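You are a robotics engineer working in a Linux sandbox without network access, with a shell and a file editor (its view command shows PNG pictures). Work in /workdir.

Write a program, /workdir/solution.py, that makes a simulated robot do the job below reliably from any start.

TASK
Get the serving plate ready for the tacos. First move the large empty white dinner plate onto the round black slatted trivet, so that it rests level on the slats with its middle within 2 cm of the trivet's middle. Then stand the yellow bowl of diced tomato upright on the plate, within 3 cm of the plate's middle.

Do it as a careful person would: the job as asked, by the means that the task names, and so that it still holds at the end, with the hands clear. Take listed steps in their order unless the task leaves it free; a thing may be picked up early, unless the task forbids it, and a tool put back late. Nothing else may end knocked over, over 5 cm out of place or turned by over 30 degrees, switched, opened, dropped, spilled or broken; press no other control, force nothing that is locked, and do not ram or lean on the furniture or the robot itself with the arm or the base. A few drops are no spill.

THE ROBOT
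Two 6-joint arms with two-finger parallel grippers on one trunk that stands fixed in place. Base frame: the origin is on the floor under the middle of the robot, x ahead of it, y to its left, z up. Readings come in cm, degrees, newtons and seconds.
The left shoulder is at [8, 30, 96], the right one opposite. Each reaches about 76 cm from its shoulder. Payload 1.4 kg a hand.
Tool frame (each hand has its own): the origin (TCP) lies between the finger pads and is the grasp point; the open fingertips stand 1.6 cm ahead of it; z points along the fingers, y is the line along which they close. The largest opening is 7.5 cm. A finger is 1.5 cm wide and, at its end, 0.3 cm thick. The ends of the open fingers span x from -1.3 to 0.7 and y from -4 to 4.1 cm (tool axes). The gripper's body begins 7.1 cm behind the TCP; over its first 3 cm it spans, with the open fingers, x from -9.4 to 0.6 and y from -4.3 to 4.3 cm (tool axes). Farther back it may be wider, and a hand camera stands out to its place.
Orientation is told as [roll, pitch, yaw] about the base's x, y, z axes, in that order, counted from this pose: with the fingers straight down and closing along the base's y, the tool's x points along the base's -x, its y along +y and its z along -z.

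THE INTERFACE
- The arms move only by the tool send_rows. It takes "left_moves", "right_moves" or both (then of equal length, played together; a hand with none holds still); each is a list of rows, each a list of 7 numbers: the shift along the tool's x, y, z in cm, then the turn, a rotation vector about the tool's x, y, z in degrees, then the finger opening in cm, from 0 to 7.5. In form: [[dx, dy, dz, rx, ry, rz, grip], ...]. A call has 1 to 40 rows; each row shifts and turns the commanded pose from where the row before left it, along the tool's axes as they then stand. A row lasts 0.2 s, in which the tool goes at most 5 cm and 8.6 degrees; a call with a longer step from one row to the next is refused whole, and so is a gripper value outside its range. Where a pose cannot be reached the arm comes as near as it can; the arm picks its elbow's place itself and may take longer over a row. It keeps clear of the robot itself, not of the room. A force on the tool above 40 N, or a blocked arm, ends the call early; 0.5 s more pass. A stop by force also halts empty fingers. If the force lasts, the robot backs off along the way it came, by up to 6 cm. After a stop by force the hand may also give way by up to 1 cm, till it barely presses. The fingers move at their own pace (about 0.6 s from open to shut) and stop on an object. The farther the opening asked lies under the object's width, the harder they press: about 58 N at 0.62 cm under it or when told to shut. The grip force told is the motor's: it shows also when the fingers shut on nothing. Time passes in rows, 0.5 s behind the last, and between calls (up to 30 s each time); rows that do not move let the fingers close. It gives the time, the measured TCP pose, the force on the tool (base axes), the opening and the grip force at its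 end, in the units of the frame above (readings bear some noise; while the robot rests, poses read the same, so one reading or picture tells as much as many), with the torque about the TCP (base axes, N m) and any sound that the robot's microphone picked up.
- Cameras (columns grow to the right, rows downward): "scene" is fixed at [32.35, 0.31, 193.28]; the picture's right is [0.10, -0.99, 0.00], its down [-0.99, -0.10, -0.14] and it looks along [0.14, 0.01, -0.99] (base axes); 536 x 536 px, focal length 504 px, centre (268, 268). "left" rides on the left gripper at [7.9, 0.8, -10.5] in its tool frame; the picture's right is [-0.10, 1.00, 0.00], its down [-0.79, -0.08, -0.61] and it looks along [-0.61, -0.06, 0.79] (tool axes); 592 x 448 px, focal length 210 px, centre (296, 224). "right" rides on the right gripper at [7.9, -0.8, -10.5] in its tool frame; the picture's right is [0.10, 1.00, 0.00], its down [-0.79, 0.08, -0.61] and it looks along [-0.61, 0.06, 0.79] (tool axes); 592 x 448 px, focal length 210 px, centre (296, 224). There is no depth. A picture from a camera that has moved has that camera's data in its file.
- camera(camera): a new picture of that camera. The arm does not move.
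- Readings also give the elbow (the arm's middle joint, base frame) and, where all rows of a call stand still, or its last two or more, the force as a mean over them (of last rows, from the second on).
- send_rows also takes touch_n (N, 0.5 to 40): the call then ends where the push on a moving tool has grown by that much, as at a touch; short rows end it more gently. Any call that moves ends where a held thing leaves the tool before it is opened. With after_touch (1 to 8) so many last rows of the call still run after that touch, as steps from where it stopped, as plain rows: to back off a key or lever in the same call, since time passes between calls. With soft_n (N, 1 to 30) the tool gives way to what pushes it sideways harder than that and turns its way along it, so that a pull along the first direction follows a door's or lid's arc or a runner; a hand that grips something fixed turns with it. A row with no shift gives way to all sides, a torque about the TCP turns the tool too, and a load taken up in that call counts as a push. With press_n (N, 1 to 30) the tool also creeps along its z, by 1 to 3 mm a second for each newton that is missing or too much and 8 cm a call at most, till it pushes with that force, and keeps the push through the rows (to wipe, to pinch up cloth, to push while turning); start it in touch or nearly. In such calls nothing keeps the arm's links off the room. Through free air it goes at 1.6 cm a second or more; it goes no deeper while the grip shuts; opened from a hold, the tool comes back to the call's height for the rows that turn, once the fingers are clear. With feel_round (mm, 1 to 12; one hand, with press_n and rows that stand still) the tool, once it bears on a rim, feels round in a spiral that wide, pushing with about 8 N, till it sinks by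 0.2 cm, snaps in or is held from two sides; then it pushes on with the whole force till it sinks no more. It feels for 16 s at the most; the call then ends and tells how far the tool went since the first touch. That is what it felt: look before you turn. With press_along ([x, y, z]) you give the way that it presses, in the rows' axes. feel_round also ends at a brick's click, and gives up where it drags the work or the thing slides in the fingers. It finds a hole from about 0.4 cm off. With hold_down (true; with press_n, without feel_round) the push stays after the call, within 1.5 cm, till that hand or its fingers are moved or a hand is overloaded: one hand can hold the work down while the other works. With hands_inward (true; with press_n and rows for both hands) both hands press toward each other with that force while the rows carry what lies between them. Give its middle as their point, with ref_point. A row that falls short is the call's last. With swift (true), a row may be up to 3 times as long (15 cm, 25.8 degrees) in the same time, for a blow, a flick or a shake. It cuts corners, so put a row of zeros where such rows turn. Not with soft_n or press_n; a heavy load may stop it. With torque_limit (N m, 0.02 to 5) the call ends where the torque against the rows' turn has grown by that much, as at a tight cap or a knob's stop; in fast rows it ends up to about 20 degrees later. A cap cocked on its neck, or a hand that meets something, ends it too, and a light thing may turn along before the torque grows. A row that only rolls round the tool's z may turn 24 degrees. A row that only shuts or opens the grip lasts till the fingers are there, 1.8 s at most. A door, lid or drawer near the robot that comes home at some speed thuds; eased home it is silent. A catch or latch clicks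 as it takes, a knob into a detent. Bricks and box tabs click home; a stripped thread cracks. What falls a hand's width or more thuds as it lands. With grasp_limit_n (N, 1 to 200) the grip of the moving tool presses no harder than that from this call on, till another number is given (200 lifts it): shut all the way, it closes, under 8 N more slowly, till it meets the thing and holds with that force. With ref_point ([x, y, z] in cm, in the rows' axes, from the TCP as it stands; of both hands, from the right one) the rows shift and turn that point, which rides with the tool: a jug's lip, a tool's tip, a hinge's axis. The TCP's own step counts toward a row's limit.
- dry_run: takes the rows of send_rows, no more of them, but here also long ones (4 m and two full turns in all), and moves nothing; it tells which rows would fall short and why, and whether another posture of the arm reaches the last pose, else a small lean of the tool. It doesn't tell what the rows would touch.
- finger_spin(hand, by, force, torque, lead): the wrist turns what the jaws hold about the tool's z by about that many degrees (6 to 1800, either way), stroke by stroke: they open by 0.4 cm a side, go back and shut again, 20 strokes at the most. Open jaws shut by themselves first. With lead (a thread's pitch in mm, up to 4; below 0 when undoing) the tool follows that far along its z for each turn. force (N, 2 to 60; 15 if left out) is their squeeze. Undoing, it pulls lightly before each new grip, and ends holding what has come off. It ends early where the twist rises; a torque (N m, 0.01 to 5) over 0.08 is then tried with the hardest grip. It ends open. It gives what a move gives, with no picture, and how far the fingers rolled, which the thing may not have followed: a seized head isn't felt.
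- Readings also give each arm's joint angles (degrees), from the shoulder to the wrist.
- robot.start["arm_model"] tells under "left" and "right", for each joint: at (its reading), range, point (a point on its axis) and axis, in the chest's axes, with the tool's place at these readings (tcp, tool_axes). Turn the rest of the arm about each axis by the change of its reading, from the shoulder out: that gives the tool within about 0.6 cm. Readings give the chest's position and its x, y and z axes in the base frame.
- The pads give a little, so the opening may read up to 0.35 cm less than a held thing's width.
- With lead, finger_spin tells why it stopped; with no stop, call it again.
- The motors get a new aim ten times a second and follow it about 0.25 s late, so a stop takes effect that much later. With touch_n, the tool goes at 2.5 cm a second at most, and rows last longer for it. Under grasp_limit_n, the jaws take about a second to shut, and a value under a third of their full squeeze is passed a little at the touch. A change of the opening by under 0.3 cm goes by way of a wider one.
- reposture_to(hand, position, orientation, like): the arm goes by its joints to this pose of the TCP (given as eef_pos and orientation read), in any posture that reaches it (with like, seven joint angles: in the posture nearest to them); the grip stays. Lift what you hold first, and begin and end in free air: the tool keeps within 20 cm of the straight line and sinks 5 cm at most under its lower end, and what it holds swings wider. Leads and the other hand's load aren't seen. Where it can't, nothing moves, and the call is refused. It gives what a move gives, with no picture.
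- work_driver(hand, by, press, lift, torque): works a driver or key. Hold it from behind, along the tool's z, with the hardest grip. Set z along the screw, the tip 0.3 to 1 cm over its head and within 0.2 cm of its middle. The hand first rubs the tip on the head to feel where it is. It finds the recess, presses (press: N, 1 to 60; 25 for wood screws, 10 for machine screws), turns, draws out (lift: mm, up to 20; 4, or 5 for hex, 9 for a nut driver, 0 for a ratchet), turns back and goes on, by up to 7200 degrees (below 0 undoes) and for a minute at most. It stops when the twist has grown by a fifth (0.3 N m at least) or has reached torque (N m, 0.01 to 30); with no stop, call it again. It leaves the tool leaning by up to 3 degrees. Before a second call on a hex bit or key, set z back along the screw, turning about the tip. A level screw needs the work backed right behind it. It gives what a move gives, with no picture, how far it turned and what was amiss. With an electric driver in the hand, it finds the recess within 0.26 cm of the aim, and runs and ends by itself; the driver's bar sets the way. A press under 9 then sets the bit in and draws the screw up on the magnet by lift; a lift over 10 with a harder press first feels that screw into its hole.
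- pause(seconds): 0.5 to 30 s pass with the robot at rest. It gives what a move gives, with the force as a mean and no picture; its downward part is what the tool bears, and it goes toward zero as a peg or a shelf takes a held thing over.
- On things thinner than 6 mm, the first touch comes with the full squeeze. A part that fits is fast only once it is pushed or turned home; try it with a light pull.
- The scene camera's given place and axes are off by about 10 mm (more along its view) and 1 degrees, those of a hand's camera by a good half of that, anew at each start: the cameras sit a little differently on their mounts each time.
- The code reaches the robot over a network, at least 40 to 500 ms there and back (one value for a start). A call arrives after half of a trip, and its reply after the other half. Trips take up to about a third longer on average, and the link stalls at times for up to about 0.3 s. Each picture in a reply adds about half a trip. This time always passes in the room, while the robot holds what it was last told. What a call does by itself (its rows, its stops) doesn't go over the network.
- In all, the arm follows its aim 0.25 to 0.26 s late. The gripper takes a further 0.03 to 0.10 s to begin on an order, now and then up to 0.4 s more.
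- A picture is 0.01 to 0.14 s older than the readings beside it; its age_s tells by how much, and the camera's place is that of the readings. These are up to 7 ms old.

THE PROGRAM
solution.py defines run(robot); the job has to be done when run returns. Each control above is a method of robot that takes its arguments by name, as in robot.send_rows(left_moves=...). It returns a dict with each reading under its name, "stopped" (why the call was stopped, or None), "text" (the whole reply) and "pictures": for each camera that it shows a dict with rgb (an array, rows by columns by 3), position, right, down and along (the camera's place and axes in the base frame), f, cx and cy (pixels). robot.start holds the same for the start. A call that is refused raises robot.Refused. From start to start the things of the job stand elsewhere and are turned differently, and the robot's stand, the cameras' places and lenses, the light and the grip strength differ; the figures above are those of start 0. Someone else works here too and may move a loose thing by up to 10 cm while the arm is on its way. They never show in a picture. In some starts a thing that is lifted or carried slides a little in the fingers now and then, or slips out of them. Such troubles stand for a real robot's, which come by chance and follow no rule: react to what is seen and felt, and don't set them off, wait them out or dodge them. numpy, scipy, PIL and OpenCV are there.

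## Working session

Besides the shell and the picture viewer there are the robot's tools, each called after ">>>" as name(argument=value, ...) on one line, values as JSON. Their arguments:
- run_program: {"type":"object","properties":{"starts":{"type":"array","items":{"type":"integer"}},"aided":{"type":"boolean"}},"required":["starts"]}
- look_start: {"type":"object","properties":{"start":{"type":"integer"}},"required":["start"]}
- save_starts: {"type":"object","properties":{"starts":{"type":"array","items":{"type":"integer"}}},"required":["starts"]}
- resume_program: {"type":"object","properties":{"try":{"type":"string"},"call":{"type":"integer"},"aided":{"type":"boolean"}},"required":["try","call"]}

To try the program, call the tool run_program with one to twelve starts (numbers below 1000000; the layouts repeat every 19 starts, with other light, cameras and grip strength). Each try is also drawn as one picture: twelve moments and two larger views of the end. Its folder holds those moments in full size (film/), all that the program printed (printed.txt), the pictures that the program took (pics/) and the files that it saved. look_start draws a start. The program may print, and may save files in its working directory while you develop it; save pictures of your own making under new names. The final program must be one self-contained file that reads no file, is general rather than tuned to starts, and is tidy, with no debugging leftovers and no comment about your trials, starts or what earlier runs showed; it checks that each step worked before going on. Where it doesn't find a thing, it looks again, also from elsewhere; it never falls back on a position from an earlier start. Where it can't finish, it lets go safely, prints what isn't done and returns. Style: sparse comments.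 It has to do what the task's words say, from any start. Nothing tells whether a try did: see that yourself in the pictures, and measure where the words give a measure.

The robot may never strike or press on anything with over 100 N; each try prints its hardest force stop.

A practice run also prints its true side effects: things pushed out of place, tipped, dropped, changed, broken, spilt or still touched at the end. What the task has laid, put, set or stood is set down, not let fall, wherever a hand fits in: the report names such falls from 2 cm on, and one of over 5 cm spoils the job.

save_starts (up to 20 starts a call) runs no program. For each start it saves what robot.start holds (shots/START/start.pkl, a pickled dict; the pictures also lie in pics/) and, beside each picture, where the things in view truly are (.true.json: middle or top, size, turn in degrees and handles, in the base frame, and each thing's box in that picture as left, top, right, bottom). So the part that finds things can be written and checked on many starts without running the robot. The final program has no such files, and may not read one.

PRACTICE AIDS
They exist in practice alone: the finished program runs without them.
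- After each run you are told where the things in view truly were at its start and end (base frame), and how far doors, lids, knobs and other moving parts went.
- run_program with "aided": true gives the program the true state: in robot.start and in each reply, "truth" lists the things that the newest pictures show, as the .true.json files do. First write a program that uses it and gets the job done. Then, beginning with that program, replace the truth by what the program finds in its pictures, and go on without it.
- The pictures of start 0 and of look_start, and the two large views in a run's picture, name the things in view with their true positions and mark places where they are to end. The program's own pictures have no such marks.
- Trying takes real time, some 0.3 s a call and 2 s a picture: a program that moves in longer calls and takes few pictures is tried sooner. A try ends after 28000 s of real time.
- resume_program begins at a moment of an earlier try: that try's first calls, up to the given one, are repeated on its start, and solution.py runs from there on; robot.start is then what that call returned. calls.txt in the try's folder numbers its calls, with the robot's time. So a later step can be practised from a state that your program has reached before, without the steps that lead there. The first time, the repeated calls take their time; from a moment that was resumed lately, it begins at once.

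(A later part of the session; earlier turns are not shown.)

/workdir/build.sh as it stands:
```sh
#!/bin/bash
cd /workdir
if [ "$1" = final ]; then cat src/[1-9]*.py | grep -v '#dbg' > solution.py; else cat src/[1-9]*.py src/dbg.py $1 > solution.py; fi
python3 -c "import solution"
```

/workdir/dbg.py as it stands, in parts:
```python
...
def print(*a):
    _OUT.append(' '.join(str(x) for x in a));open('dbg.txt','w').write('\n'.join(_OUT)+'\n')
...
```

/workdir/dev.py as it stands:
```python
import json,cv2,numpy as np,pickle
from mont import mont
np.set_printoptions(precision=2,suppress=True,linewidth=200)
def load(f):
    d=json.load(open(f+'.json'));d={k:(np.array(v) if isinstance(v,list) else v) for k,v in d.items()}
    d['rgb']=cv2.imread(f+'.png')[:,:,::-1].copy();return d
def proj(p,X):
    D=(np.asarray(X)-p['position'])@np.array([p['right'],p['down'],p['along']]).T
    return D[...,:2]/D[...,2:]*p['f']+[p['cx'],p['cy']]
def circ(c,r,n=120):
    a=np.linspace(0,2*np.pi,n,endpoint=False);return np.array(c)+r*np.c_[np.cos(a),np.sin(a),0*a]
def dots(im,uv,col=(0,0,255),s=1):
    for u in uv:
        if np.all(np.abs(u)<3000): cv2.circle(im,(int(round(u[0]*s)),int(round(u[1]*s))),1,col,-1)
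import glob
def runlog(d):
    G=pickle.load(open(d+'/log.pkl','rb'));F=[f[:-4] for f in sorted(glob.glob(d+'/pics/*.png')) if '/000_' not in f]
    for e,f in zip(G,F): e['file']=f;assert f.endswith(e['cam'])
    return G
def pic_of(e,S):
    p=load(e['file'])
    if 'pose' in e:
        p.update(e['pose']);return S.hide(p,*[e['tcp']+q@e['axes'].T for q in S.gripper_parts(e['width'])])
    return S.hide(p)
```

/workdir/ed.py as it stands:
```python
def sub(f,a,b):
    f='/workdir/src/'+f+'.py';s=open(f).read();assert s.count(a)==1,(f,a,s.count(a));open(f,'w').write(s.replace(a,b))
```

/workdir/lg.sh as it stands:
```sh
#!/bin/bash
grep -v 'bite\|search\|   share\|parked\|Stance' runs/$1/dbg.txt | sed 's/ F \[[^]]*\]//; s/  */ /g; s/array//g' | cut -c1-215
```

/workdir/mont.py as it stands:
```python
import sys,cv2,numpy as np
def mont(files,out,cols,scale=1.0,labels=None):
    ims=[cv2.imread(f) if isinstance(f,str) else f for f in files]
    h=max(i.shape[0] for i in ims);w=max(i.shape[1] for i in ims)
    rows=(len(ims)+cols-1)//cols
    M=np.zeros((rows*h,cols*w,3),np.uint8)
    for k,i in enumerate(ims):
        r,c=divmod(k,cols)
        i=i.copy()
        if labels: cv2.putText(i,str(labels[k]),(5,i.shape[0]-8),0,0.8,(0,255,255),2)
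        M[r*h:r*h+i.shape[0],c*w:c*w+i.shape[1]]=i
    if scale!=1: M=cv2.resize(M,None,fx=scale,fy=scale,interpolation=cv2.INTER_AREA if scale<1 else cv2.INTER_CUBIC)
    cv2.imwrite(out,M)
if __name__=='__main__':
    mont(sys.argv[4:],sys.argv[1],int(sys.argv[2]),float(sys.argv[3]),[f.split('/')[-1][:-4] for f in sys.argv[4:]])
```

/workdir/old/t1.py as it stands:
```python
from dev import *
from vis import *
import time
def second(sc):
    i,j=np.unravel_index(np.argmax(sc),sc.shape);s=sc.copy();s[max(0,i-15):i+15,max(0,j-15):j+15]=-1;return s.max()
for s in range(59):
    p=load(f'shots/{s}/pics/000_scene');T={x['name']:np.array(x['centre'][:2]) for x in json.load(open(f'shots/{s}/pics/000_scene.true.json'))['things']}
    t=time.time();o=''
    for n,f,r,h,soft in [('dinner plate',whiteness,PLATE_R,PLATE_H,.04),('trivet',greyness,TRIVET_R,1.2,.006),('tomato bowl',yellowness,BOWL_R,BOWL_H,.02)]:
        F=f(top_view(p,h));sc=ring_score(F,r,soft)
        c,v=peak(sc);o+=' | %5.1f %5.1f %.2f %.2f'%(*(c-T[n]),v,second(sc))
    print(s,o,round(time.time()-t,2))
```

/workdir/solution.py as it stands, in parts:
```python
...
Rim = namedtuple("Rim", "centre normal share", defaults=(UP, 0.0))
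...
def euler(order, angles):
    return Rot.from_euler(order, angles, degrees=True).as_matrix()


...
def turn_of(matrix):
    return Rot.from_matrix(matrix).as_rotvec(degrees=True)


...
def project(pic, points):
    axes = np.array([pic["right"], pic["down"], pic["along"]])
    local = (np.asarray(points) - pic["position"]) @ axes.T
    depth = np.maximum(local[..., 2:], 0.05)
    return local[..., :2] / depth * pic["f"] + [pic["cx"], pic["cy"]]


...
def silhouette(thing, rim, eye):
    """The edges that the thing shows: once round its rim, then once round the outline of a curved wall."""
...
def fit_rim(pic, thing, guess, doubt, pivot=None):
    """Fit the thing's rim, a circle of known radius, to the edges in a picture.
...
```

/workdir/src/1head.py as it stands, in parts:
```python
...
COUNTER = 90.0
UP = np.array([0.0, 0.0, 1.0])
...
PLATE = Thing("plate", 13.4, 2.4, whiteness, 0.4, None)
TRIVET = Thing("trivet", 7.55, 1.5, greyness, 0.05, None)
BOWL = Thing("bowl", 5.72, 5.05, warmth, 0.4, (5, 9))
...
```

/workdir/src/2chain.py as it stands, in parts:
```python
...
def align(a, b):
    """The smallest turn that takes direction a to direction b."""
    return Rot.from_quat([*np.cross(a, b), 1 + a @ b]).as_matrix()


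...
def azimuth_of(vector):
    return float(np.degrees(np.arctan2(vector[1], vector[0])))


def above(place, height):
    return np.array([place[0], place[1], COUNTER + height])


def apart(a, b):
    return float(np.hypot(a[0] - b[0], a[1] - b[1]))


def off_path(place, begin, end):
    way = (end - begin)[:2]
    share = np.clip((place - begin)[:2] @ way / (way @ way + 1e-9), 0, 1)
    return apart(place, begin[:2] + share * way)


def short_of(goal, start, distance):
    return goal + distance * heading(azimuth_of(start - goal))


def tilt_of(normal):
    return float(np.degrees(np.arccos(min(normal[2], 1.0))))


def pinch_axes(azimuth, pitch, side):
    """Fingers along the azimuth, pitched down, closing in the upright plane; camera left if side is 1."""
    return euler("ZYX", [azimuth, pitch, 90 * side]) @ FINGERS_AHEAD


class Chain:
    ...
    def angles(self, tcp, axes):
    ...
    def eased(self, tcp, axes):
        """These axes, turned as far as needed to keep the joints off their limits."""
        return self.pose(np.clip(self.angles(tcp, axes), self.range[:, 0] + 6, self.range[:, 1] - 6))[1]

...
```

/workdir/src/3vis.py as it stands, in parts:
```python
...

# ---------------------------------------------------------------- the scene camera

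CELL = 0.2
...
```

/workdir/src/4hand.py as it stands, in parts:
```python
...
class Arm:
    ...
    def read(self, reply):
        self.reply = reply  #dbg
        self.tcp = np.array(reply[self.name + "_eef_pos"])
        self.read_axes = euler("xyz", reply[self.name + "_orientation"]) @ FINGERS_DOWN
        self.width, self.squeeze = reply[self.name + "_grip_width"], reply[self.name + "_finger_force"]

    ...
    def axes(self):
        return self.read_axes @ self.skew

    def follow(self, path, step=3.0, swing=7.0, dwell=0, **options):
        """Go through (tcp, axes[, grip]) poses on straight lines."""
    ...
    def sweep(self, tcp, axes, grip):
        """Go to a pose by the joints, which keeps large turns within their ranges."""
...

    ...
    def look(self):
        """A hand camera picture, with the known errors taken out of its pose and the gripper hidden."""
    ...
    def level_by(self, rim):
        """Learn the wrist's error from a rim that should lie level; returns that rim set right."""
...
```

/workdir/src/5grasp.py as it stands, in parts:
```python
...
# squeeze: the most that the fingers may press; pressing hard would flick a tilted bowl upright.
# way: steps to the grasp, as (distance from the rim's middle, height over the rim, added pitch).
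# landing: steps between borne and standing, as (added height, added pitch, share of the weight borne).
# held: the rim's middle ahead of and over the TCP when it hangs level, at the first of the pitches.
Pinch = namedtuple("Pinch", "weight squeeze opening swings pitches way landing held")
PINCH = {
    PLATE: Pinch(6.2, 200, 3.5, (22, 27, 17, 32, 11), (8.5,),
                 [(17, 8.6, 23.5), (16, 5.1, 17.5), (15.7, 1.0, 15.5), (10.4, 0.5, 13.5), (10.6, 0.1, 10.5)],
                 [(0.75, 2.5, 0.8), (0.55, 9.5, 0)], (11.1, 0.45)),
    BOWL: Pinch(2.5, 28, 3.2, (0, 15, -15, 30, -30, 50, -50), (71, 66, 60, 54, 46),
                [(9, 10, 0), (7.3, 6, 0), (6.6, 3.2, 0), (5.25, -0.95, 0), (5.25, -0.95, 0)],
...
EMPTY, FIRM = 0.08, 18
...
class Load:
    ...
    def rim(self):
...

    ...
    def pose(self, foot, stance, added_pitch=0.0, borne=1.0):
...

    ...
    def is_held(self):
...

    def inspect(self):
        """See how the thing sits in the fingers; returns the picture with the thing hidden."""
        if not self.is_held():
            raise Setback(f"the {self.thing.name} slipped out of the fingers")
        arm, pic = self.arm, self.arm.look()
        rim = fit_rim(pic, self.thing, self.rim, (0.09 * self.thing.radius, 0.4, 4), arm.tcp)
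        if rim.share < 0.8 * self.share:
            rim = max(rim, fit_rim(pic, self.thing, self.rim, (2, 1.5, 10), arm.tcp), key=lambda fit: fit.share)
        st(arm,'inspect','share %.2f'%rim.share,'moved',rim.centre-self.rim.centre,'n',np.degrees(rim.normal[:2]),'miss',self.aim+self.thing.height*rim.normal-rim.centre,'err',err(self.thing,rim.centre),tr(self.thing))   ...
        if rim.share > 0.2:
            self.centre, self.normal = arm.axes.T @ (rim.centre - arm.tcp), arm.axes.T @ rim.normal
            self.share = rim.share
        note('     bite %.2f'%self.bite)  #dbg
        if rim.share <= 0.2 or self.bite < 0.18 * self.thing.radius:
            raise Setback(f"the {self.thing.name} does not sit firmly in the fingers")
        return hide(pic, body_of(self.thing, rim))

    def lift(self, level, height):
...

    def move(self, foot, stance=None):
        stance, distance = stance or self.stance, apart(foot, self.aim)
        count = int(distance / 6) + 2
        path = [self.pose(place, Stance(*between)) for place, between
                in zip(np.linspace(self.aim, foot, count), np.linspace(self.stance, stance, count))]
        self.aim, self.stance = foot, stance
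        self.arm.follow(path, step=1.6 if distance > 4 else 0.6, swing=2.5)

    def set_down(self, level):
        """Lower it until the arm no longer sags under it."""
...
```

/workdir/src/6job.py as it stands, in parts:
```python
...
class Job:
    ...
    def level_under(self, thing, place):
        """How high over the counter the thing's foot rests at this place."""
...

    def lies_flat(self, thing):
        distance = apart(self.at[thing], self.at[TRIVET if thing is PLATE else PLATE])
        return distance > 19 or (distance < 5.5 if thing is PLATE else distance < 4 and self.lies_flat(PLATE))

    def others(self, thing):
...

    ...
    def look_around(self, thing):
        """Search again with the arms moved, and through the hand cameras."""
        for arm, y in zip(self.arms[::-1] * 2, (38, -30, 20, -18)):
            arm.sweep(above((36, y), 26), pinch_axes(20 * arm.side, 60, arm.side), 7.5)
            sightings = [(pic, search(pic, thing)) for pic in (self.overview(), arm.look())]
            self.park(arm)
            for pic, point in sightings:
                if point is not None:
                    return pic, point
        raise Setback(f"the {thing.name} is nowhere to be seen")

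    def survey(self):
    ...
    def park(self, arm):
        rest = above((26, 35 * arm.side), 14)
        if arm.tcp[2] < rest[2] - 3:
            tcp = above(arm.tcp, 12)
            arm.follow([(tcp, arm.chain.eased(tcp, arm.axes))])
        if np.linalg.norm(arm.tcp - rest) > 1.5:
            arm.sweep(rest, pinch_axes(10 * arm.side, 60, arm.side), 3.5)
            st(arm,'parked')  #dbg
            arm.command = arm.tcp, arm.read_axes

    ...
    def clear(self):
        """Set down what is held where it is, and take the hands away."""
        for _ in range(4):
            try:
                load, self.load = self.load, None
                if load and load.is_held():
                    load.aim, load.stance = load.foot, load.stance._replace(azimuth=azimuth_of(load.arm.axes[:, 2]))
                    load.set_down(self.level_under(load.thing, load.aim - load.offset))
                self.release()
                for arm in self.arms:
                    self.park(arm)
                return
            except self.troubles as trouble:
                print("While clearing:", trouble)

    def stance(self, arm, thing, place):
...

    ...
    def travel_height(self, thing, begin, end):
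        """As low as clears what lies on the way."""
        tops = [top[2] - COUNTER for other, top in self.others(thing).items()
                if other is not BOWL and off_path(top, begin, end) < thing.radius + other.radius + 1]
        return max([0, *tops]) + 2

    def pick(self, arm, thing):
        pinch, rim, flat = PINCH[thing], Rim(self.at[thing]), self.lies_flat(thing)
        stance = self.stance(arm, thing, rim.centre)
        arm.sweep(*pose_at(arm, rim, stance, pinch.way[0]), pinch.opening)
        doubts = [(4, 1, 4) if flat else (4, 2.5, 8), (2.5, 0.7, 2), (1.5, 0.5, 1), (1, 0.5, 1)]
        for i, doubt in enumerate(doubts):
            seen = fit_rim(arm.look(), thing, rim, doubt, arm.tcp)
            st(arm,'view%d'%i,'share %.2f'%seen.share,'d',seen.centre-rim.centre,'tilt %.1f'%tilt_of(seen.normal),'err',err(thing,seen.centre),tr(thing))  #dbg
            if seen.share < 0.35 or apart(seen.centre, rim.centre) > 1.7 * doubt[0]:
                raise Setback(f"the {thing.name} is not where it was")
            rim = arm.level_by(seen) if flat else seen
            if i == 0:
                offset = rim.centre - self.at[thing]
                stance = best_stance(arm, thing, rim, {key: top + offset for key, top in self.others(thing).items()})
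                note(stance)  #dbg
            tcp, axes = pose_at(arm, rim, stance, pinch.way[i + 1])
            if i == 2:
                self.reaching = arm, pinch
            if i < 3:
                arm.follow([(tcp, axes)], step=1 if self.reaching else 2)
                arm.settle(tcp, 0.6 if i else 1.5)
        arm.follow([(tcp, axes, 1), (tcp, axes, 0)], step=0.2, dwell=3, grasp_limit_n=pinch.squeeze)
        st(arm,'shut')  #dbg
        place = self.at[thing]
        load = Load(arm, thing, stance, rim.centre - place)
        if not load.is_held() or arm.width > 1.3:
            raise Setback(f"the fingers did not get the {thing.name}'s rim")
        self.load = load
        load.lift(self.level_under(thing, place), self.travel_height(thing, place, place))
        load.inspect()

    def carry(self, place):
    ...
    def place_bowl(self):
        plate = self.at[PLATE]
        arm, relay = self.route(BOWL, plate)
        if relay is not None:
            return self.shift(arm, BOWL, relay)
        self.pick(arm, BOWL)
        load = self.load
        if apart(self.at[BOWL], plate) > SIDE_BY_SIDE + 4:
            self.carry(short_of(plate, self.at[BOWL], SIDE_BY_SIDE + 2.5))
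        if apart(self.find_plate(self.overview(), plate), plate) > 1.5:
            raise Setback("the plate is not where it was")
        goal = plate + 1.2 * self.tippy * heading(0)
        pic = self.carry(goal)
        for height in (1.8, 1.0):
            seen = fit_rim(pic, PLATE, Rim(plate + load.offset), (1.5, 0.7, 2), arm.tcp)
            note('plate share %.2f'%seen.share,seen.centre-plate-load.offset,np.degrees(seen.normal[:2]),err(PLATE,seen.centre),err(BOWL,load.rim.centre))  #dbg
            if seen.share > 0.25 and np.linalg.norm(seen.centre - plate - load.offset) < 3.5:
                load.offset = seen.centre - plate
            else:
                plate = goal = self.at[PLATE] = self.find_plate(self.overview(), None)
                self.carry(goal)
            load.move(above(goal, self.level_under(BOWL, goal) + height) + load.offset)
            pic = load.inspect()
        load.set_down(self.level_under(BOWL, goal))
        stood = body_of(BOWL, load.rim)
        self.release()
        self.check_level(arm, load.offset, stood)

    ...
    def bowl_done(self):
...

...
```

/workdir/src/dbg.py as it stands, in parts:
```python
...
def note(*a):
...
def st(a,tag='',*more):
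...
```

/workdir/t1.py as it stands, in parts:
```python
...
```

>>> resume_program(try="027_start19", call=106, aided=true)

```text
start 19: the program ran to its end; ended at 155 s after 5 calls; force stops 0; side effects: dinner plate tipped; dinner plate on the floor; tomato bowl is still touched; picture: runs/029_start19/film.png
truly, at the start (base frame, cm): dinner plate middle [52.1, -25.7, 91.2], turned 10.0 degrees; trivet middle [49.3, 6.3, 90.8], turned -169.0 degrees; tomato bowl middle [64.2, 26.3, 92.6], turned 43.0 degrees; packet drawer middle [59.6, -33.9, 74.2], slid to 0.0 (shut 0.0, open 34.0); utensil drawer middle [59.6, 50.6, 74.2], slid to 0.0 (shut 0.0, open 34.0); linen drawer middle [59.6, 8.4, 74.2], slid to 0.0 (shut 0.0, open 34.0)
truly, at the end (base frame, cm): dinner plate middle [27.5, -5.6, 3.5], turned 154.0 degrees; trivet middle [49.3, 6.3, 90.8], turned -169.0 degrees; tomato bowl middle [50.9, 6.9, 97.3], turned -2.0 degrees; linen drawer middle [59.6, 8.4, 74.2], slid to 0.0 (shut 0.0, open 34.0); lid release button middle [83.5, 13.0, 102.8], slid to -0.0 (shut 0.0, open 0.4); cook button middle [86.0, -2.1, 96.3], slid to -0.0 (shut 0.0, open 0.2)
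truly, parts that move: packet drawer slides from 0 (shut) to 340 (open) mm: 0 at the start, 0 to 0 on the way, 0 at the end; utensil drawer slides from 0 (shut) to 340 (open) mm: 0 at the start, 0 to 0 on the way, 0 at the end; linen drawer slides from 0 (shut) to 340 (open) mm: 0 at the start, 0 to 0 on the way, 0 at the end; lid release button slides from 0 (shut) to 4 (open) mm: -0 at the start, -0 to -0 on the way, -0 at the end; cook button slides from 0 (shut) to 2 (open) mm: -0 at the start, -0 to -0 on the way, -0 at the end
153.7 [46.78, 10.95, 98.19] [13.5, -2.5, -115.4] 0.65 50.0 [-3.7, 0.4, -3.1] None [([50.9, 7.0, 97.3], 2), ([27.7, -5.5, 8.2], 163)]
153.7 [46.78, 10.95, 98.19] [13.5, -2.5, -115.4] 0.65 50.0 [-3.7, 0.4, -3.1] None [([50.9, 7.0, 97.3], 2), ([27.5, -5.6, 3.5], 175)]
153.7 [46.78, 10.95, 98.19] [13.5, -2.5, -115.4] 0.65 50.0 [-3.7, 0.4, -3.1] None [([50.9, 6.9, 97.3], 2), ([27.5, -5.6, 3.5], 175)]
153.7 [46.78, 10.95, 98.19] [13.5, -2.5, -115.4] 0.65 50.0 [-3.7, 0.4, -3.1] None [([50.9, 6.9, 97.3], 2), ([27.5, -5.6, 3.5], 175)]
```

```bash
cd /workdir && sed -i 's/^N=15/N=7/' t1.py && ./build.sh t1.py
```

```text
(no output)
```

>>> resume_program(try="027_start19", call=106, aided=true)

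```text
start 19: the program ran to its end; ended at 153 s after 5 calls; force stops 0; side effects: tomato bowl is still touched; picture: runs/030_start19/film.png
truly, at the start (base frame, cm): dinner plate middle [52.1, -25.7, 91.2], turned 10.0 degrees; trivet middle [49.3, 6.3, 90.8], turned -169.0 degrees; tomato bowl middle [64.2, 26.3, 92.6], turned 43.0 degrees; packet drawer middle [59.6, -33.9, 74.2], slid to 0.0 (shut 0.0, open 34.0); utensil drawer middle [59.6, 50.6, 74.2], slid to 0.0 (shut 0.0, open 34.0); linen drawer middle [59.6, 8.4, 74.2], slid to 0.0 (shut 0.0, open 34.0)
truly, at the end (base frame, cm): dinner plate middle [47.2, 3.6, 92.8], turned 35.0 degrees; tomato bowl middle [57.5, 16.9, 96.1], turned 12.0 degrees; linen drawer middle [59.6, 8.4, 74.2], slid to 0.0 (shut 0.0, open 34.0); lid release button middle [83.5, 13.0, 102.8], slid to -0.0 (shut 0.0, open 0.4); potato wedge bag middle [85.8, 32.1, 92.0]; cook button middle [86.0, -2.1, 96.3], slid to -0.0 (shut 0.0, open 0.2); inner pot middle [92.5, 6.8, 99.8], turned -124.0 degrees; rice cooker middle [93.0, 6.4, 98.2], turned -124.0 degrees
truly, parts that move: packet drawer slides from 0 (shut) to 340 (open) mm: 0 at the start, 0 to 0 on the way, 0 at the end; utensil drawer slides from 0 (shut) to 340 (open) mm: 0 at the start, 0 to 0 on the way, 0 at the end; linen drawer slides from 0 (shut) to 340 (open) mm: 0 at the start, 0 to 0 on the way, 0 at the end; lid release button slides from 0 (shut) to 4 (open) mm: -0 at the start, -0 to -0 on the way, -0 at the end; cook button slides from 0 (shut) to 2 (open) mm: -0 at the start, -0 to -0 on the way, -0 at the end
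151.9 [52.61, 19.42, 97.4] [12.1, -1.7, -103.7] 0.65 48.8 [5.1, -1.5, -2.6] None [([57.5, 16.9, 96.1], 5), ([47.2, 3.6, 92.8], 0)]
151.9 [52.61, 19.42, 97.4] [12.1, -1.7, -103.7] 0.65 48.8 [5.1, -1.5, -2.6] None [([57.5, 16.9, 96.1], 5), ([47.2, 3.6, 92.8], 0)]
151.9 [52.61, 19.42, 97.4] [12.1, -1.7, -103.7] 0.65 48.8 [5.1, -1.5, -2.6] None [([57.5, 16.9, 96.1], 5), ([47.2, 3.6, 92.8], 0)]
151.9 [52.61, 19.42, 97.4] [12.1, -1.7, -103.7] 0.65 48.8 [5.1, -1.5, -2.6] None [([57.5, 16.9, 96.1], 5), ([47.2, 3.6, 92.8], 0)]
```

```bash
cd /workdir && cat > t1.py <<'E'
def run(robot):
    def g(seq,**k):
        r=robot.send_rows(left_moves=[[0]*6+[w] for w in seq],**k)
        return '%s->%.2f/%.0f'%(seq,r['left_grip_width'],r['left_finger_force'])
    for rep in range(2):
        print(g([1,0,0,0,0],grasp_limit_n=28),g([0,0]),g([0,0],grasp_limit_n=28));g([1,3.2])
        print(g([1,.4,.4,0,0,0],grasp_limit_n=28),g([0,0]));g([1,3.2])
        print(g([1,.4,.4],grasp_limit_n=28),g([0,0,0]));g([1,3.2])
        print(g([0,0,0],grasp_limit_n=28),g([0,0]));g([1,3.2])
        print(g([1,.3,.3],grasp_limit_n=200),g([.3,.3]),g([0,0],grasp_limit_n=28));g([1,3.2])
E
./build.sh t1.py
```

```text
(no output)
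```

>>> resume_program(try="027_start19", call=100, aided=true)

```text
start 19: the program ran to its end; ended at 191 s after 34 calls; force stops 1, the hardest at 40 N; side effects: none; picture: runs/031_start19/film.png
truly, at the start (base frame, cm): dinner plate middle [52.1, -25.7, 91.2], turned 10.0 degrees; trivet middle [49.3, 6.3, 90.8], turned -169.0 degrees; tomato bowl middle [64.2, 26.3, 92.6], turned 43.0 degrees; packet drawer middle [59.6, -33.9, 74.2], slid to 0.0 (shut 0.0, open 34.0); utensil drawer middle [59.6, 50.6, 74.2], slid to 0.0 (shut 0.0, open 34.0); linen drawer middle [59.6, 8.4, 74.2], slid to 0.0 (shut 0.0, open 34.0)
truly, at the end (base frame, cm): dinner plate middle [49.7, 6.3, 92.8], turned 38.0 degrees; trivet middle [49.3, 6.3, 90.8], turned -169.0 degrees; tomato bowl middle [61.7, 21.8, 92.6], turned 16.0 degrees; linen drawer middle [59.6, 8.4, 74.2], slid to 0.0 (shut 0.0, open 34.0); potato wedge bag middle [85.8, 32.1, 92.0]; lid release button middle [83.5, 13.0, 102.8], slid to -0.0 (shut 0.0, open 0.4); cook button middle [86.0, -2.1, 96.3], slid to -0.0 (shut 0.0, open 0.2); rice cooker middle [93.0, 6.4, 98.2], turned -124.0 degrees; inner pot middle [92.5, 6.8, 99.8], turned -124.0 degrees
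truly, parts that move: packet drawer slides from 0 (shut) to 340 (open) mm: 0 at the start, 0 to 0 on the way, 0 at the end; utensil drawer slides from 0 (shut) to 340 (open) mm: 0 at the start, 0 to 0 on the way, 0 at the end; linen drawer slides from 0 (shut) to 340 (open) mm: 0 at the start, 0 to 0 on the way, 0 at the end; lid release button slides from 0 (shut) to 4 (open) mm: -0 at the start, -0 to -0 on the way, -0 at the end; cook button slides from 0 (shut) to 2 (open) mm: -0 at the start, -0 to -0 on the way, -0 at the end
[1, 0, 0, 0, 0]->0.68/24 [0, 0]->0.68/25 [0, 0]->0.68/24
[1, 0.4, 0.4, 0, 0, 0]->0.68/38 [0, 0]->0.68/38
[1, 0.4, 0.4]->0.71/43 [0, 0, 0]->0.71/41
[0, 0, 0]->0.71/39 [0, 0]->0.71/39
[1, 0.3, 0.3]->0.71/50 [0.3, 0.3]->0.71/50 [0, 0]->0.71/49
[1, 0, 0, 0, 0]->0.71/39 [0, 0]->0.71/39 [0, 0]->0.71/39
[1, 0.4, 0.4, 0, 0, 0]->0.71/35 [0, 0]->0.71/36
[1, 0.4, 0.4]->0.74/36 [0, 0, 0]->0.74/35
[0, 0, 0]->0.74/34 [0, 0]->0.74/34
[1, 0.3, 0.3]->0.74/48 [0.3, 0.3]->0.74/48 [0, 0]->0.74/48
```

```bash
cd /workdir && cat > t1.py <<'E'
def run(robot):
    def g(seq,**k):
        r=robot.send_rows(left_moves=[[0]*6+[w] for w in seq],**k)
        return '%s %s->%.2f/%.0f'%(seq,k.get('grasp_limit_n'),r['left_grip_width'],r['left_finger_force'])
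    for rep in range(3):
        for lim in (10,18):
            print(g([1,0,0,0],grasp_limit_n=lim),g([0,0],grasp_limit_n=30),g([0,0,0]),g([0,0],grasp_limit_n=20));g([1,3.2])
E
./build.sh t1.py
```

```text
(no output)
```

>>> resume_program(try="027_start19", call=100)

```text
start 19: the program ran to its end; ended at 187 s after 30 calls; force stops 0; side effects: none; picture: runs/032_start19/film.png
truly, at the start (base frame, cm): dinner plate middle [52.1, -25.7, 91.2], turned 10.0 degrees; trivet middle [49.3, 6.3, 90.8], turned -169.0 degrees; tomato bowl middle [64.2, 26.3, 92.6], turned 43.0 degrees; packet drawer middle [59.6, -33.9, 74.2], slid to 0.0 (shut 0.0, open 34.0); utensil drawer middle [59.6, 50.6, 74.2], slid to 0.0 (shut 0.0, open 34.0); linen drawer middle [59.6, 8.4, 74.2], slid to 0.0 (shut 0.0, open 34.0)
truly, at the end (base frame, cm): dinner plate middle [49.7, 6.3, 92.8], turned 38.0 degrees; trivet middle [49.3, 6.3, 90.8], turned -169.0 degrees; tomato bowl middle [61.8, 21.7, 92.6], turned 16.0 degrees; linen drawer middle [59.6, 8.4, 74.2], slid to 0.0 (shut 0.0, open 34.0); lid release button middle [83.5, 13.0, 102.8], slid to -0.0 (shut 0.0, open 0.4); potato wedge bag middle [85.8, 32.1, 92.0]; cook button middle [86.0, -2.1, 96.3], slid to -0.0 (shut 0.0, open 0.2); rice cooker middle [93.0, 6.4, 98.2], turned -124.0 degrees; inner pot middle [92.5, 6.8, 99.8], turned -124.0 degrees
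truly, parts that move: packet drawer slides from 0 (shut) to 340 (open) mm: 0 at the start, 0 to 0 on the way, 0 at the end; utensil drawer slides from 0 (shut) to 340 (open) mm: 0 at the start, 0 to 0 on the way, 0 at the end; linen drawer slides from 0 (shut) to 340 (open) mm: 0 at the start, 0 to 0 on the way, 0 at the end; lid release button slides from 0 (shut) to 4 (open) mm: -0 at the start, -0 to -0 on the way, -0 at the end; cook button slides from 0 (shut) to 2 (open) mm: -0 at the start, -0 to -0 on the way, -0 at the end
[1, 0, 0, 0] 10->0.71/21 [0, 0] 30->0.68/28 [0, 0, 0] None->0.68/28 [0, 0] 20->0.71/18
[1, 0, 0, 0] 18->0.68/46 [0, 0] 30->0.68/46 [0, 0, 0] None->0.68/47 [0, 0] 20->0.68/46
[1, 0, 0, 0] 10->0.74/20 [0, 0] 30->0.68/49 [0, 0, 0] None->0.68/49 [0, 0] 20->0.68/49
[1, 0, 0, 0] 18->0.68/46 [0, 0] 30->0.68/46 [0, 0, 0] None->0.68/46 [0, 0] 20->0.68/46
[1, 0, 0, 0] 10->0.78/10 [0, 0] 30->0.71/45 [0, 0, 0] None->0.71/45 [0, 0] 20->0.71/45
[1, 0, 0, 0] 18->0.71/45 [0, 0] 30->0.71/45 [0, 0, 0] None->0.71/45 [0, 0] 20->0.71/45
```

```bash
cd /workdir && ./build.sh && python3 - <<'E'
from dev import *
import solution as S
G=runlog('runs/027_start51')
for i in (17,18,19):
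    e=G[i];R=S.euler('xyz',e['read']['left_orientation'])@S.FINGERS_DOWN
    print(i+1,'skew(world)',S.turn_of(e['axes']@R.T))
ims=[]
for i,c in ((17,[56.45,17.97,95.05]),(18,[56.7,15.3,96.2])):
    p=pic_of(G[i],S)
    for d in ((4,1,4),(4,1.5,5),(2,1.5,6)):
        r=S.fit_rim(p,S.BOWL,S.Rim(np.array(c)),d,G[i]['tcp']);print(d,r.centre,np.degrees(r.normal[:2]),r.share)
        if d==(4,1,4):
            r2=S.fit_rim(p,S.BOWL,r,(1.5,1,4),G[i]['tcp']);print('  refit',r2.centre,np.degrees(r2.normal[:2]),r2.share)
            im=cv2.resize(p['rgb'][:,:,::-1].copy(),None,fx=3,fy=3);dots(im,S.project(p,S.silhouette(S.BOWL,r,p['position'])),(255,0,0),3);ims.append(im[250:850,750:1350])
ims+=[cv2.resize(cv2.imread(G[i]['file']+'.png'),None,fx=1,fy=1) for i in (101,102,109,110)]
print([ (i+1,G[i]['cam'],G[i]['truth']['tomato bowl']['centre'],G[i]['truth']['tomato bowl']['tilt']) for i in range(100,len(G))])
mont(ims,'a.png',3,0.75)
E
```

```text
18 skew(world) [0. 0. 0.]
19 skew(world) [ 2.56 -3.32 -0.01]
20 skew(world) [ 2.52 -3.35 -0.19]
(4, 1, 4) [58.26 14.04 95.08] [6.72 1.08] 0.6111111111111112
  refit [56.42 15.36 96.58] [-1.69  0.36] 0.7555555555555555
(4, 1.5, 5) [59.09 12.82 94.37] [ 9.   -4.53] 0.5722222222222222
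(2, 1.5, 6) [56.55 15.26 96.35] [-2.59  1.15] 0.75
(4, 1, 4) [56.72 15.29 96.27] [-5.21 -1.6 ] 0.8222222222222222
  refit [56.72 15.28 96.25] [-5.23 -1.52] 0.8388888888888889
(4, 1.5, 5) [56.72 15.29 96.26] [-5.18 -1.58] 0.8277777777777777
(2, 1.5, 6) [56.72 15.29 96.26] [-5.24 -1.54] 0.8222222222222222
[(101, 'left', [47.5, -3.2, 99.4], 0), (102, 'scene', [51.3, 0.8, 95.5], 17), (103, 'scene', [51.3, 0.8, 95.5], 17), (104, 'left', [51.3, 0.8, 95.5], 17), (105, 'scene', [51.3, 0.8, 95.5], 17), (106, 'scene', [51.3, 0.8, 95.5], 17), (107, 'left', [51.3, 0.8, 95.5], 17), (108, 'left', [51.3, 0.8, 95.5], 17), (109, 'left', [51.3, 0.8, 95.5], 17), (110, 'left', [51.3, 0.8, 95.5], 17), (111, 'left', [52.2, 1.5, 99.6], 2), (112, 'scene', [57.4, 9.7, 93.8], 28), (113, 'scene', [57.4, 9.7, 93.8], 28), (114, 'left', [57.4, 9.7, 93.8], 28), (115, 'left', [57.4, 9.7, 93.8], 28), (116, 'left', [57.4, 9.7, 93.8], 28), (117, 'left', [57.4, 9.7, 93.8], 28), (118, 'scene', [54.6, 11.5, 93.8], 30)]
```

View /workdir/a.png

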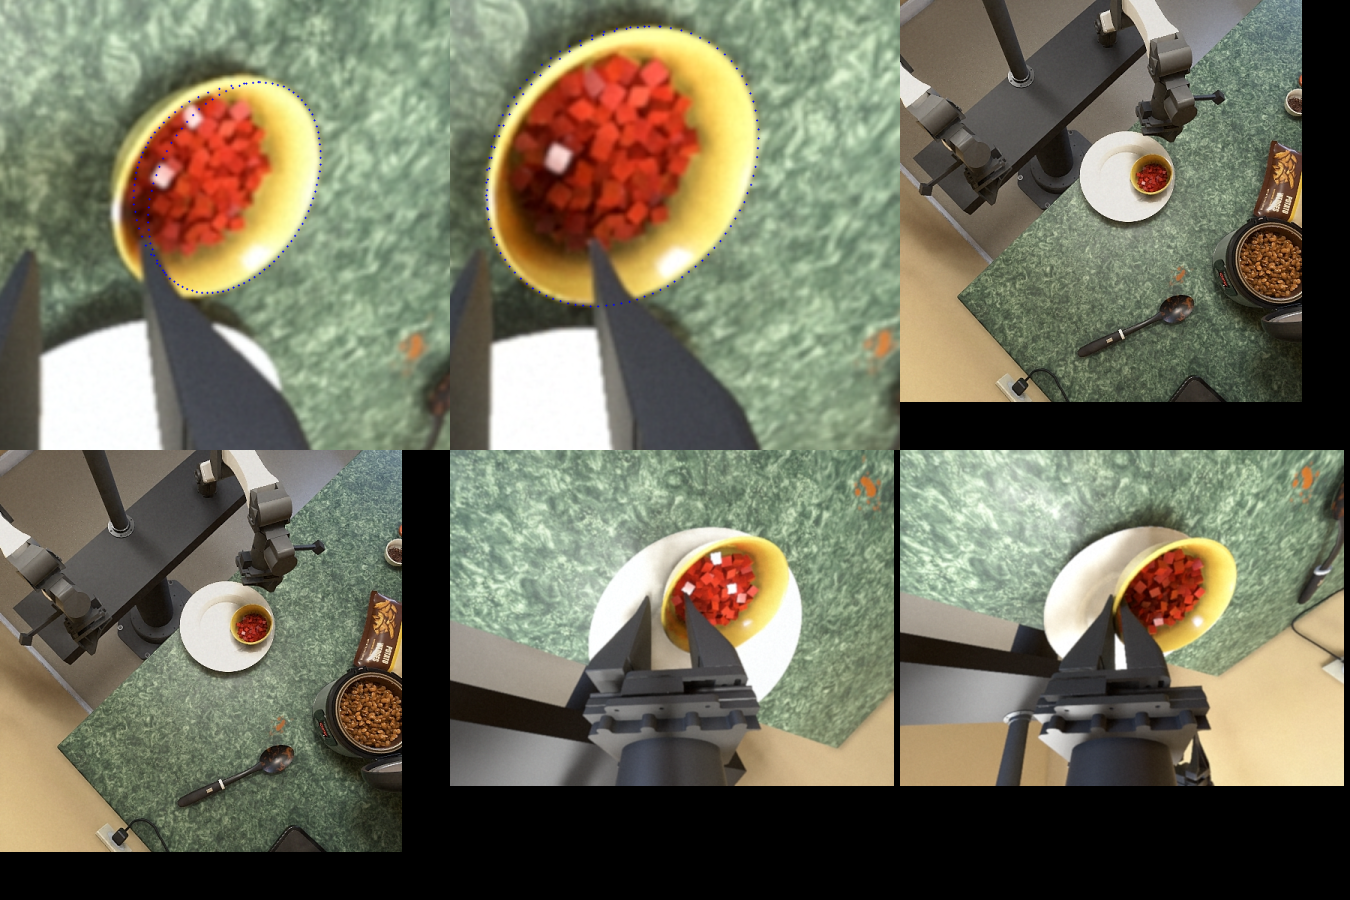

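```bash
cd /workdir && ./lg.sh 027_start51 | grep -v 'view[012]\|settle' | awk '$1>412' | grep -v 'out of reach, appr' | cut -c1-200 | head -30
```

```text
415.4 p102 survey (('T', [45.1, -3.1, 90.8], 0), ([ 0.12, 2.59, -0.05])) (('P', [45.6, -3.3, 92.8], 0), ([ 0.08, 2.58, -0.1 ])) (('B', [51.3, 0.8, 95.5], 17), ([-0.41, 2.34, -0.37]))
415.4 p103 aside [60.8 16.4]
423.6 p104 SETBACK the bowl is not where it was
431.1 p105 survey (('T', [45.1, -3.1, 90.8], 0), ([ 0.12, 2.59, -0.05])) (('P', [45.6, -3.3, 92.8], 0), ([ 0.08, 2.59, -0.1 ])) (('B', [51.3, 0.8, 95.5], 17), ([-0.42, 2.21, -0.39]))
431.1 p106 aside [60.8 16.4]
449.4 p110 view3 [47.95 4.5 97.99] lag [-0.4 -0.45 -0.44] p 60.8 w 3.2 share 0.76 d [-0.31 -0.04 -0.52] tilt 22.6 err [-0.72 -0.71 0.93] ('B', [51.3, 0.8, 95.5], 17)
452.9 p110 shut [47.95 4.4 97.9 ] lag [-0.41 -0.22 -0.52] p 60.9 w 0.65
456.7 p111 inspect [ 49.57 5.68 101.74] lag [ 0.36 -0.68 1.21] p 69.7 w 0.63 share 0.68 moved [-0.72 -0.3 0.45] n [-4.75 2.87] miss [-0.12 0.26 -0.91] err [0.18 0.02 1.03] ('B', [52.2, 1.5, 99.6], 2)
459.9 p111 SETBACK a pose was out of reach
463.2 p111 landed [54.21 8.08 98.02] lag [-0.36 0.21 -1.97] p 71.0 w 0.63
473.1 p112 survey (('T', [45.1, -3.1, 90.8], 0), ([ 0.12, 2.59, -0.05])) (('P', [45.4, -3.1, 92.8], 0), ([ 0.1 , 2.55, -0.1 ])) (('B', [57.4, 9.7, 93.8], 28), ([ 0.89, 3.67, -1.27]))
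473.1 p113 aside [60.8 16.4]
491.9 p117 view3 [53.3 11.05 97.21] lag [-0.11 -0.1 0.01] p 58.5 w 3.21 share 0.76 d [-0.41 -0.28 -0.01] tilt 23.8 err [0.7 0.67 0.71] ('B', [57.4, 9.7, 93.8], 28)
495.5 p117 shut [52.51 10.93 96.4 ] lag [ 0.26 -0.26 0.79] p 59.9 w 0.49
500.7 p117 SETBACK the bowl slipped out of the fingers
515.0 p118 survey (('T', [45.1, -3.1, 90.8], 0), ([ 0.12, 2.59, -0.05])) (('P', [45.4, -3.1, 92.8], 0), ([ 0.07, 2.49, -0.1 ])) (('B', [54.6, 11.5, 93.8], 30), ([ 0.72, 3.25, -1.27]))
```

```bash
cd /workdir && grep -l 'left the tool\|slipped out' runs/*/printed.txt; python3 - <<'E'
from dev import *
import glob
for r in sorted(glob.glob('runs/01[5-9]_*')+glob.glob('runs/02[0257]_*')):
    try: G=runlog(r)
    except Exception as e: continue
    L=[(i+1,e['read']['left_finger_force'],e['read']['left_grip_width']) for i,e in enumerate(G) if e['read']['left_grip_width']<1.5 and e['cam']=='left']
    w=[x[2] for x in L]
    t=open(r+'/printed.txt').read()
    if L and (max(w)-min(w)>0.07 or 'left the tool' in t or 'slipped' in t): print(r[5:],' '.join('p%d:%.0f/%.2f'%x for x in L[:12]),'OUT' if 'left the tool' in t or 'slipped' in t else '')
E
```

```text
runs/016_start2/printed.txt
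runs/020_start12/printed.txt
runs/020_start20/printed.txt
runs/027_start19/printed.txt
runs/027_start51/printed.txt
020_start12 p22:24/0.56 p23:25/0.56 p30:53/0.64 p32:53/0.64 p33:23/0.60 p34:24/0.60 p35:23/0.60 OUT
020_start19 p22:24/0.43 p23:25/0.47 p24:25/0.47 p26:25/0.47 p27:19/0.37 
020_start20 p23:32/0.68 p30:28/0.57 p32:28/0.57 p33:26/0.49 p34:26/0.49 p35:26/0.49 OUT
022_start19 p22:34/0.53 p23:32/0.47 p25:33/0.47 p26:33/0.40 p27:34/0.40 
022_start25 p23:48/0.61 p24:33/0.35 
022_start29 p21:54/0.42 p22:54/0.42 p24:54/0.42 p26:54/0.42 p34:54/0.33 p35:54/0.33 p37:54/0.33 p39:54/0.33 p47:34/0.87 p49:41/0.77 p50:31/0.36 p51:32/0.36 
025_start36 p6:52/0.36 p7:52/0.36 p8:52/0.36 p9:52/0.36 p11:52/0.36 p12:52/0.36 p13:52/0.36 p15:52/0.36 p17:52/0.36 p25:32/0.49 p27:32/0.49 p28:31/0.49 
025_start41 p22:50/0.65 p23:50/0.65 p25:50/0.65 p26:32/0.58 p28:32/0.58 p29:32/0.58 p31:32/0.61 p32:32/0.61 p33:32/0.61 
025_start43 p22:38/0.65 p24:38/0.65 p25:31/0.53 p26:32/0.55 p27:32/0.55 
025_start53 p7:33/0.53 p8:32/0.53 p14:59/0.60 p15:59/0.60 p16:59/0.60 p18:59/0.60 p20:59/0.60 p22:59/0.60 p30:51/0.62 p32:51/0.62 p33:51/0.62 p34:51/0.62 
027_start19 p22:27/0.59 p23:30/0.47 p35:51/0.65 p37:51/0.65 p38:50/0.65 OUT
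027_start25 p23:32/0.67 p24:29/0.61 p26:29/0.64 p27:27/0.38 p28:27/0.41 p29:28/0.41 
027_start43 p22:37/0.68 p24:33/0.60 p25:33/0.60 p26:34/0.60 p27:33/0.60 
027_start50 p22:31/0.58 p23:31/0.58 p25:31/0.58 p26:28/0.50 p27:29/0.40 p28:30/0.40 
027_start51 p22:30/0.60 p24:30/0.60 p25:30/0.59 p26:30/0.60 p27:31/0.60 p35:39/0.67 p36:38/0.65 p55:25/0.65 p56:25/0.66 p58:26/0.66 p59:25/0.66 p60:25/0.66 OUT
```

```bash
cd /workdir && cat ed.py && python3 - <<'E'
from ed import sub
sub('2chain','''        return self.pose(np.clip(self.angles(tcp, axes), self.range[:, 0] + 6, self.range[:, 1] - 6))[1]
''','''        return self.pose(np.clip(self.angles(tcp, axes), self.range[:, 0] + 2, self.range[:, 1] - 2))[1]
''')
sub('4hand','''        self.most_skew, self.most_sag = 10, 6.3
''','''        self.most_sag = 6.3
''')
sub('4hand','''        moves = []
        for tcp, axes, *grip in path:
            begin, frame = self.command
            shift, spin = tcp - begin, turn_of(frame.T @ axes @ self.skew.T)
''','''        moves, lag = [], (self.command[0] - self.tcp, self.command[1] @ self.read_axes.T)
        for tcp, axes, *grip in path:
            begin, frame = self.command
            shift, spin = tcp - begin, turn_of(frame.T @ self.chain.eased(tcp, axes @ self.skew.T))
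            e_=np.linalg.norm(turn_of(self.chain.eased(tcp, axes @ self.skew.T)@self.skew@axes.T))  #dbg
            if e_>0.3: note('  eased %.1f'%e_,tcp)  #dbg
''')
sub('4hand','''* dwell, options)

    def send(self, moves, options):
        """Play the rows, going on past one that falls only slightly short."""
''','''* dwell, lag, options)

    def send(self, moves, lag, options):
        """Play the rows, going on past one that falls only slightly short. lag: how the hand trails its command."""
''')
sub('4hand','''                self.command = moves[done - 1][1]
''','''                self.command = self.tcp + lag[0], lag[1] @ self.read_axes
''')
sub('4hand','''    def level_by(self, rim):
        """Learn the wrist's error from a rim that should lie level; returns that rim set right."""
        if tilt_of(rim.normal) > self.most_skew:
            return rim
        righting = align(rim.normal, UP)
        self.skew, self.most_skew = self.read_axes.T @ righting @ self.axes, 5
''','''    def level_by(self, rim):
        """Learn the wrist's error from a rim that lies level; returns that rim set right."""
        righting = align(rim.normal, UP)
        self.skew = self.read_axes.T @ righting @ self.axes
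''')
E
grep -n "moves" src/4hand.py
```

```text
def sub(f,a,b):
    f='/workdir/src/'+f+'.py';s=open(f).read();assert s.count(a)==1,(f,a,s.count(a));open(f,'w').write(s.replace(a,b))
91:        moves, lag = [], (self.command[0] - self.tcp, self.command[1] @ self.read_axes.T)
102:                moves.append((row, self.command))
103:        self.send(moves + [([0.0] * 6 + [self.grip], self.command)] * dwell, lag, options)
105:    def send(self, moves, lag, options):
108:        while moves:
109:            reply = self.robot.send_rows(**{self.name + "_moves": [row for row, _ in moves[:40]]}, **options)
124:            moves = moves[done:]
```

```bash
cd /workdir && python3 - <<'E'
from ed import sub
sub('6job','''    def lies_flat(self, thing):
        distance = apart(self.at[thing], self.at[TRIVET if thing is PLATE else PLATE])
        return distance > 19 or (distance < 5.5 if thing is PLATE else distance < 4 and self.lies_flat(PLATE))
''','''    def false_tilt(self, thing):
        """Up to which tilt the thing counts as level, and the hand as misread."""
        distance = apart(self.at[thing], self.at[TRIVET if thing is PLATE else PLATE])
        seated = distance < 5.5 if thing is PLATE else distance < 4 and self.false_tilt(PLATE)
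        return 11 if distance > 19 else 5 if seated else 0
''')
sub('6job','''        pinch, rim, flat = PINCH[thing], Rim(self.at[thing]), self.lies_flat(thing)
''','''        pinch, rim, false_tilt = PINCH[thing], Rim(self.at[thing]), self.false_tilt(thing)
''')
sub('6job','''        doubts = [(4, 1, 4) if flat else (4, 2.5, 8), (2.5, 0.7, 2), (1.5, 0.5, 1), (1, 0.5, 1)]
        for i, doubt in enumerate(doubts):
            seen = fit_rim(arm.look(), thing, rim, doubt, arm.tcp)
''','''        doubts = [(4, 1, 4) if false_tilt else (4, 2.5, 8), (2.5, 0.7, 2), (1.5, 0.5, 1), (1, 0.5, 1)]
        for i, doubt in enumerate(doubts):
            pic = arm.look()
            seen = fit_rim(pic, thing, rim, doubt, arm.tcp)
            if apart(seen.centre, rim.centre) > 1:
                seen = better(seen, fit_rim(pic, thing, seen, (1.5, *doubt[1:]), arm.tcp))
''')
sub('6job','''            rim = arm.level_by(seen) if flat else seen
''','''            rim = arm.level_by(seen) if tilt_of(seen.normal) < false_tilt else seen
''')
sub('3vis','''# ---------------------------------------------------------------- the scene camera
''','''def better(*rims):
    return max(rims, key=lambda rim: rim.share)


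# ---------------------------------------------------------------- the scene camera
''')
sub('5grasp','''            rim = max(rim, fit_rim(pic, self.thing, self.rim, (2, 1.5, 10), arm.tcp), key=lambda fit: fit.share)
''','''            rim = better(rim, fit_rim(pic, self.thing, self.rim, (2, 1.5, 10), arm.tcp))
''')
sub('6job','''        if arm.tcp[2] < rest[2] - 3:
            tcp = above(arm.tcp, 12)
            arm.follow([(tcp, arm.chain.eased(tcp, arm.axes))])
''','''        if arm.tcp[2] < rest[2] - 3:
            arm.follow([(above(arm.tcp, 12), arm.axes)])
''')
sub('6job','''        """Set down what is held where it is, and take the hands away."""
        for _ in range(4):
            try:
                load, self.load = self.load, None
                if load and load.is_held():
                    load.aim, load.stance = load.foot, load.stance._replace(azimuth=azimuth_of(load.arm.axes[:, 2]))
                    load.set_down(self.level_under(load.thing, load.aim - load.offset))
''','''        """Set down what is held, at its last halt or else where it is, and take the hands away."""
        for attempt in range(5):
            try:
                load = self.load
                if load and attempt < 2 and load.is_held():
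                    if attempt == 0:
                        load.move(load.aim)
                    else:
                        load.stay()
                    load.set_down(self.level_under(load.thing, load.aim - load.offset))
''')
sub('5grasp','''        self.aim, self.stance = foot, stance
        self.arm.follow(path, step=1.6 if distance > 4 else 0.6, swing=2.5)
''','''        self.arm.follow(path, step=1.2 if distance > 4 else 0.6, swing=2.5)
        self.aim, self.stance = foot, stance

    def stay(self):
        self.aim, self.stance = self.foot, self.stance._replace(azimuth=azimuth_of(self.arm.axes[:, 2]))
''')
sub('5grasp','''Pinch = namedtuple("Pinch", "weight squeeze opening swings pitches way landing held")''',
'''Pinch = namedtuple("Pinch", "weight squeeze opening clearance swings pitches way landing held")''')
sub('5grasp','Pinch(6.2, 200, 3.5, (','Pinch(6.2, 200, 3.5, 2, (')
sub('5grasp','Pinch(2.5, 28, 3.2, (','Pinch(2.5, 32, 3.2, 3.5, (')
sub('5grasp','''# way: steps''','''# clearance: how high it travels over other things, with room to dip in the fingers.
# way: steps''')
sub('6job','''        tops = [top[2] - COUNTER for other, top in self.others(thing).items()
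                if other is not BOWL and off_path(top, begin, end) < thing.radius + other.radius + 1]
        return max([0, *tops]) + 2
''','''        heights = [top[2] - COUNTER + PINCH[thing].clearance for other, top in self.others(thing).items()
                   if other is not BOWL and off_path(top, begin, end) < thing.radius + other.radius + 1]
        return max([2, *heights])
''')
sub('6job','''        arm.follow([(tcp, axes, 1), (tcp, axes, 0)], step=0.2, dwell=3, grasp_limit_n=pinch.squeeze)
        st(arm,'shut')  #dbg
''','''        for grips in ((1, 0), (1.8, 1, 0), (1.8, 1, 0)):
            arm.follow([(tcp, axes, grip) for grip in grips], step=0.2, dwell=3, grasp_limit_n=pinch.squeeze)
            st(arm,'shut',arm.squeeze)  #dbg
            if arm.squeeze < 1.35 * pinch.squeeze:
                break
''')
sub('6job','''        load.lift(self.level_under(thing, place), self.travel_height(thing, place, place))
''','''        load.lift(self.level_under(thing, place), self.level_under(thing, place) + 2)
''')
sub('6job','''        pic = self.carry(goal)
        for height in (1.8, 1.0):
''','''        pic = self.carry(short_of(goal, self.at[BOWL], 3.5))
        for height in (2.0, 1.0):
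''')
sub('6job','''            arm.sweep(above((36, y), 26), pinch_axes(20 * arm.side, 60, arm.side), 7.5)''','''            arm.sweep(above((36, y), 24), pinch_axes(20 * arm.side, 50, arm.side), 7.5)''')
E
./build.sh; grep -n "lift(" src/*.py
```

```text
src/5grasp.py:126:    def lift(self, level, height):
src/6job.py:173:        load.lift(self.level_under(thing, place), self.level_under(thing, place) + 2)
src/6job.py:252:            load.lift(TRIVET.height, TRIVET.height + 1.8)
```

```bash
cd /workdir && python3 - <<'E'
from ed import sub
sub('5grasp','''    def lift(self, level, height):
        rise, pitch, borne = self.pinch.landing[0]
        self.aim = above(self.aim, self.offset[2] + height)
''','''    def lift(self, level):
        rise, pitch, borne = self.pinch.landing[0]
        self.aim = above(self.aim, self.offset[2] + level + HOVER)
''')
sub('5grasp','EMPTY, FIRM = 0.08, 18','EMPTY, FIRM, HOVER = 0.08, 18, 2.0')
sub('6job','load.lift(self.level_under(thing, place), self.level_under(thing, place) + 2)','load.lift(self.level_under(thing, place))')
sub('6job','load.lift(TRIVET.height, TRIVET.height + 1.8)','load.lift(TRIVET.height)')
sub('6job','max([2, *heights])','max([HOVER, *heights])')
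sub('6job','''            self.clear()
            try:
                self.survey()
                if self.bowl_done():
                    print("Done: the plate is on the trivet and the bowl stands on the plate.")
                    return
''','''            self.clear()
            plate_done = False
            try:
                self.survey()
                plate_done = self.plate_done()
                if plate_done and apart(self.at[BOWL], self.at[PLATE]) < 2.4:
                    print("Done: the plate is on the trivet and the bowl stands on the plate.")
                    return
''')
sub('6job','''        self.clear()
        if not self.plate_done():
''','''        self.clear()
        if not plate_done:
''')
sub('6job','''    def bowl_done(self):
        return self.plate_done() and apart(self.at[BOWL], self.at[PLATE]) < 2.4

''','')
E
./build.sh
```

```text
(no output)
```

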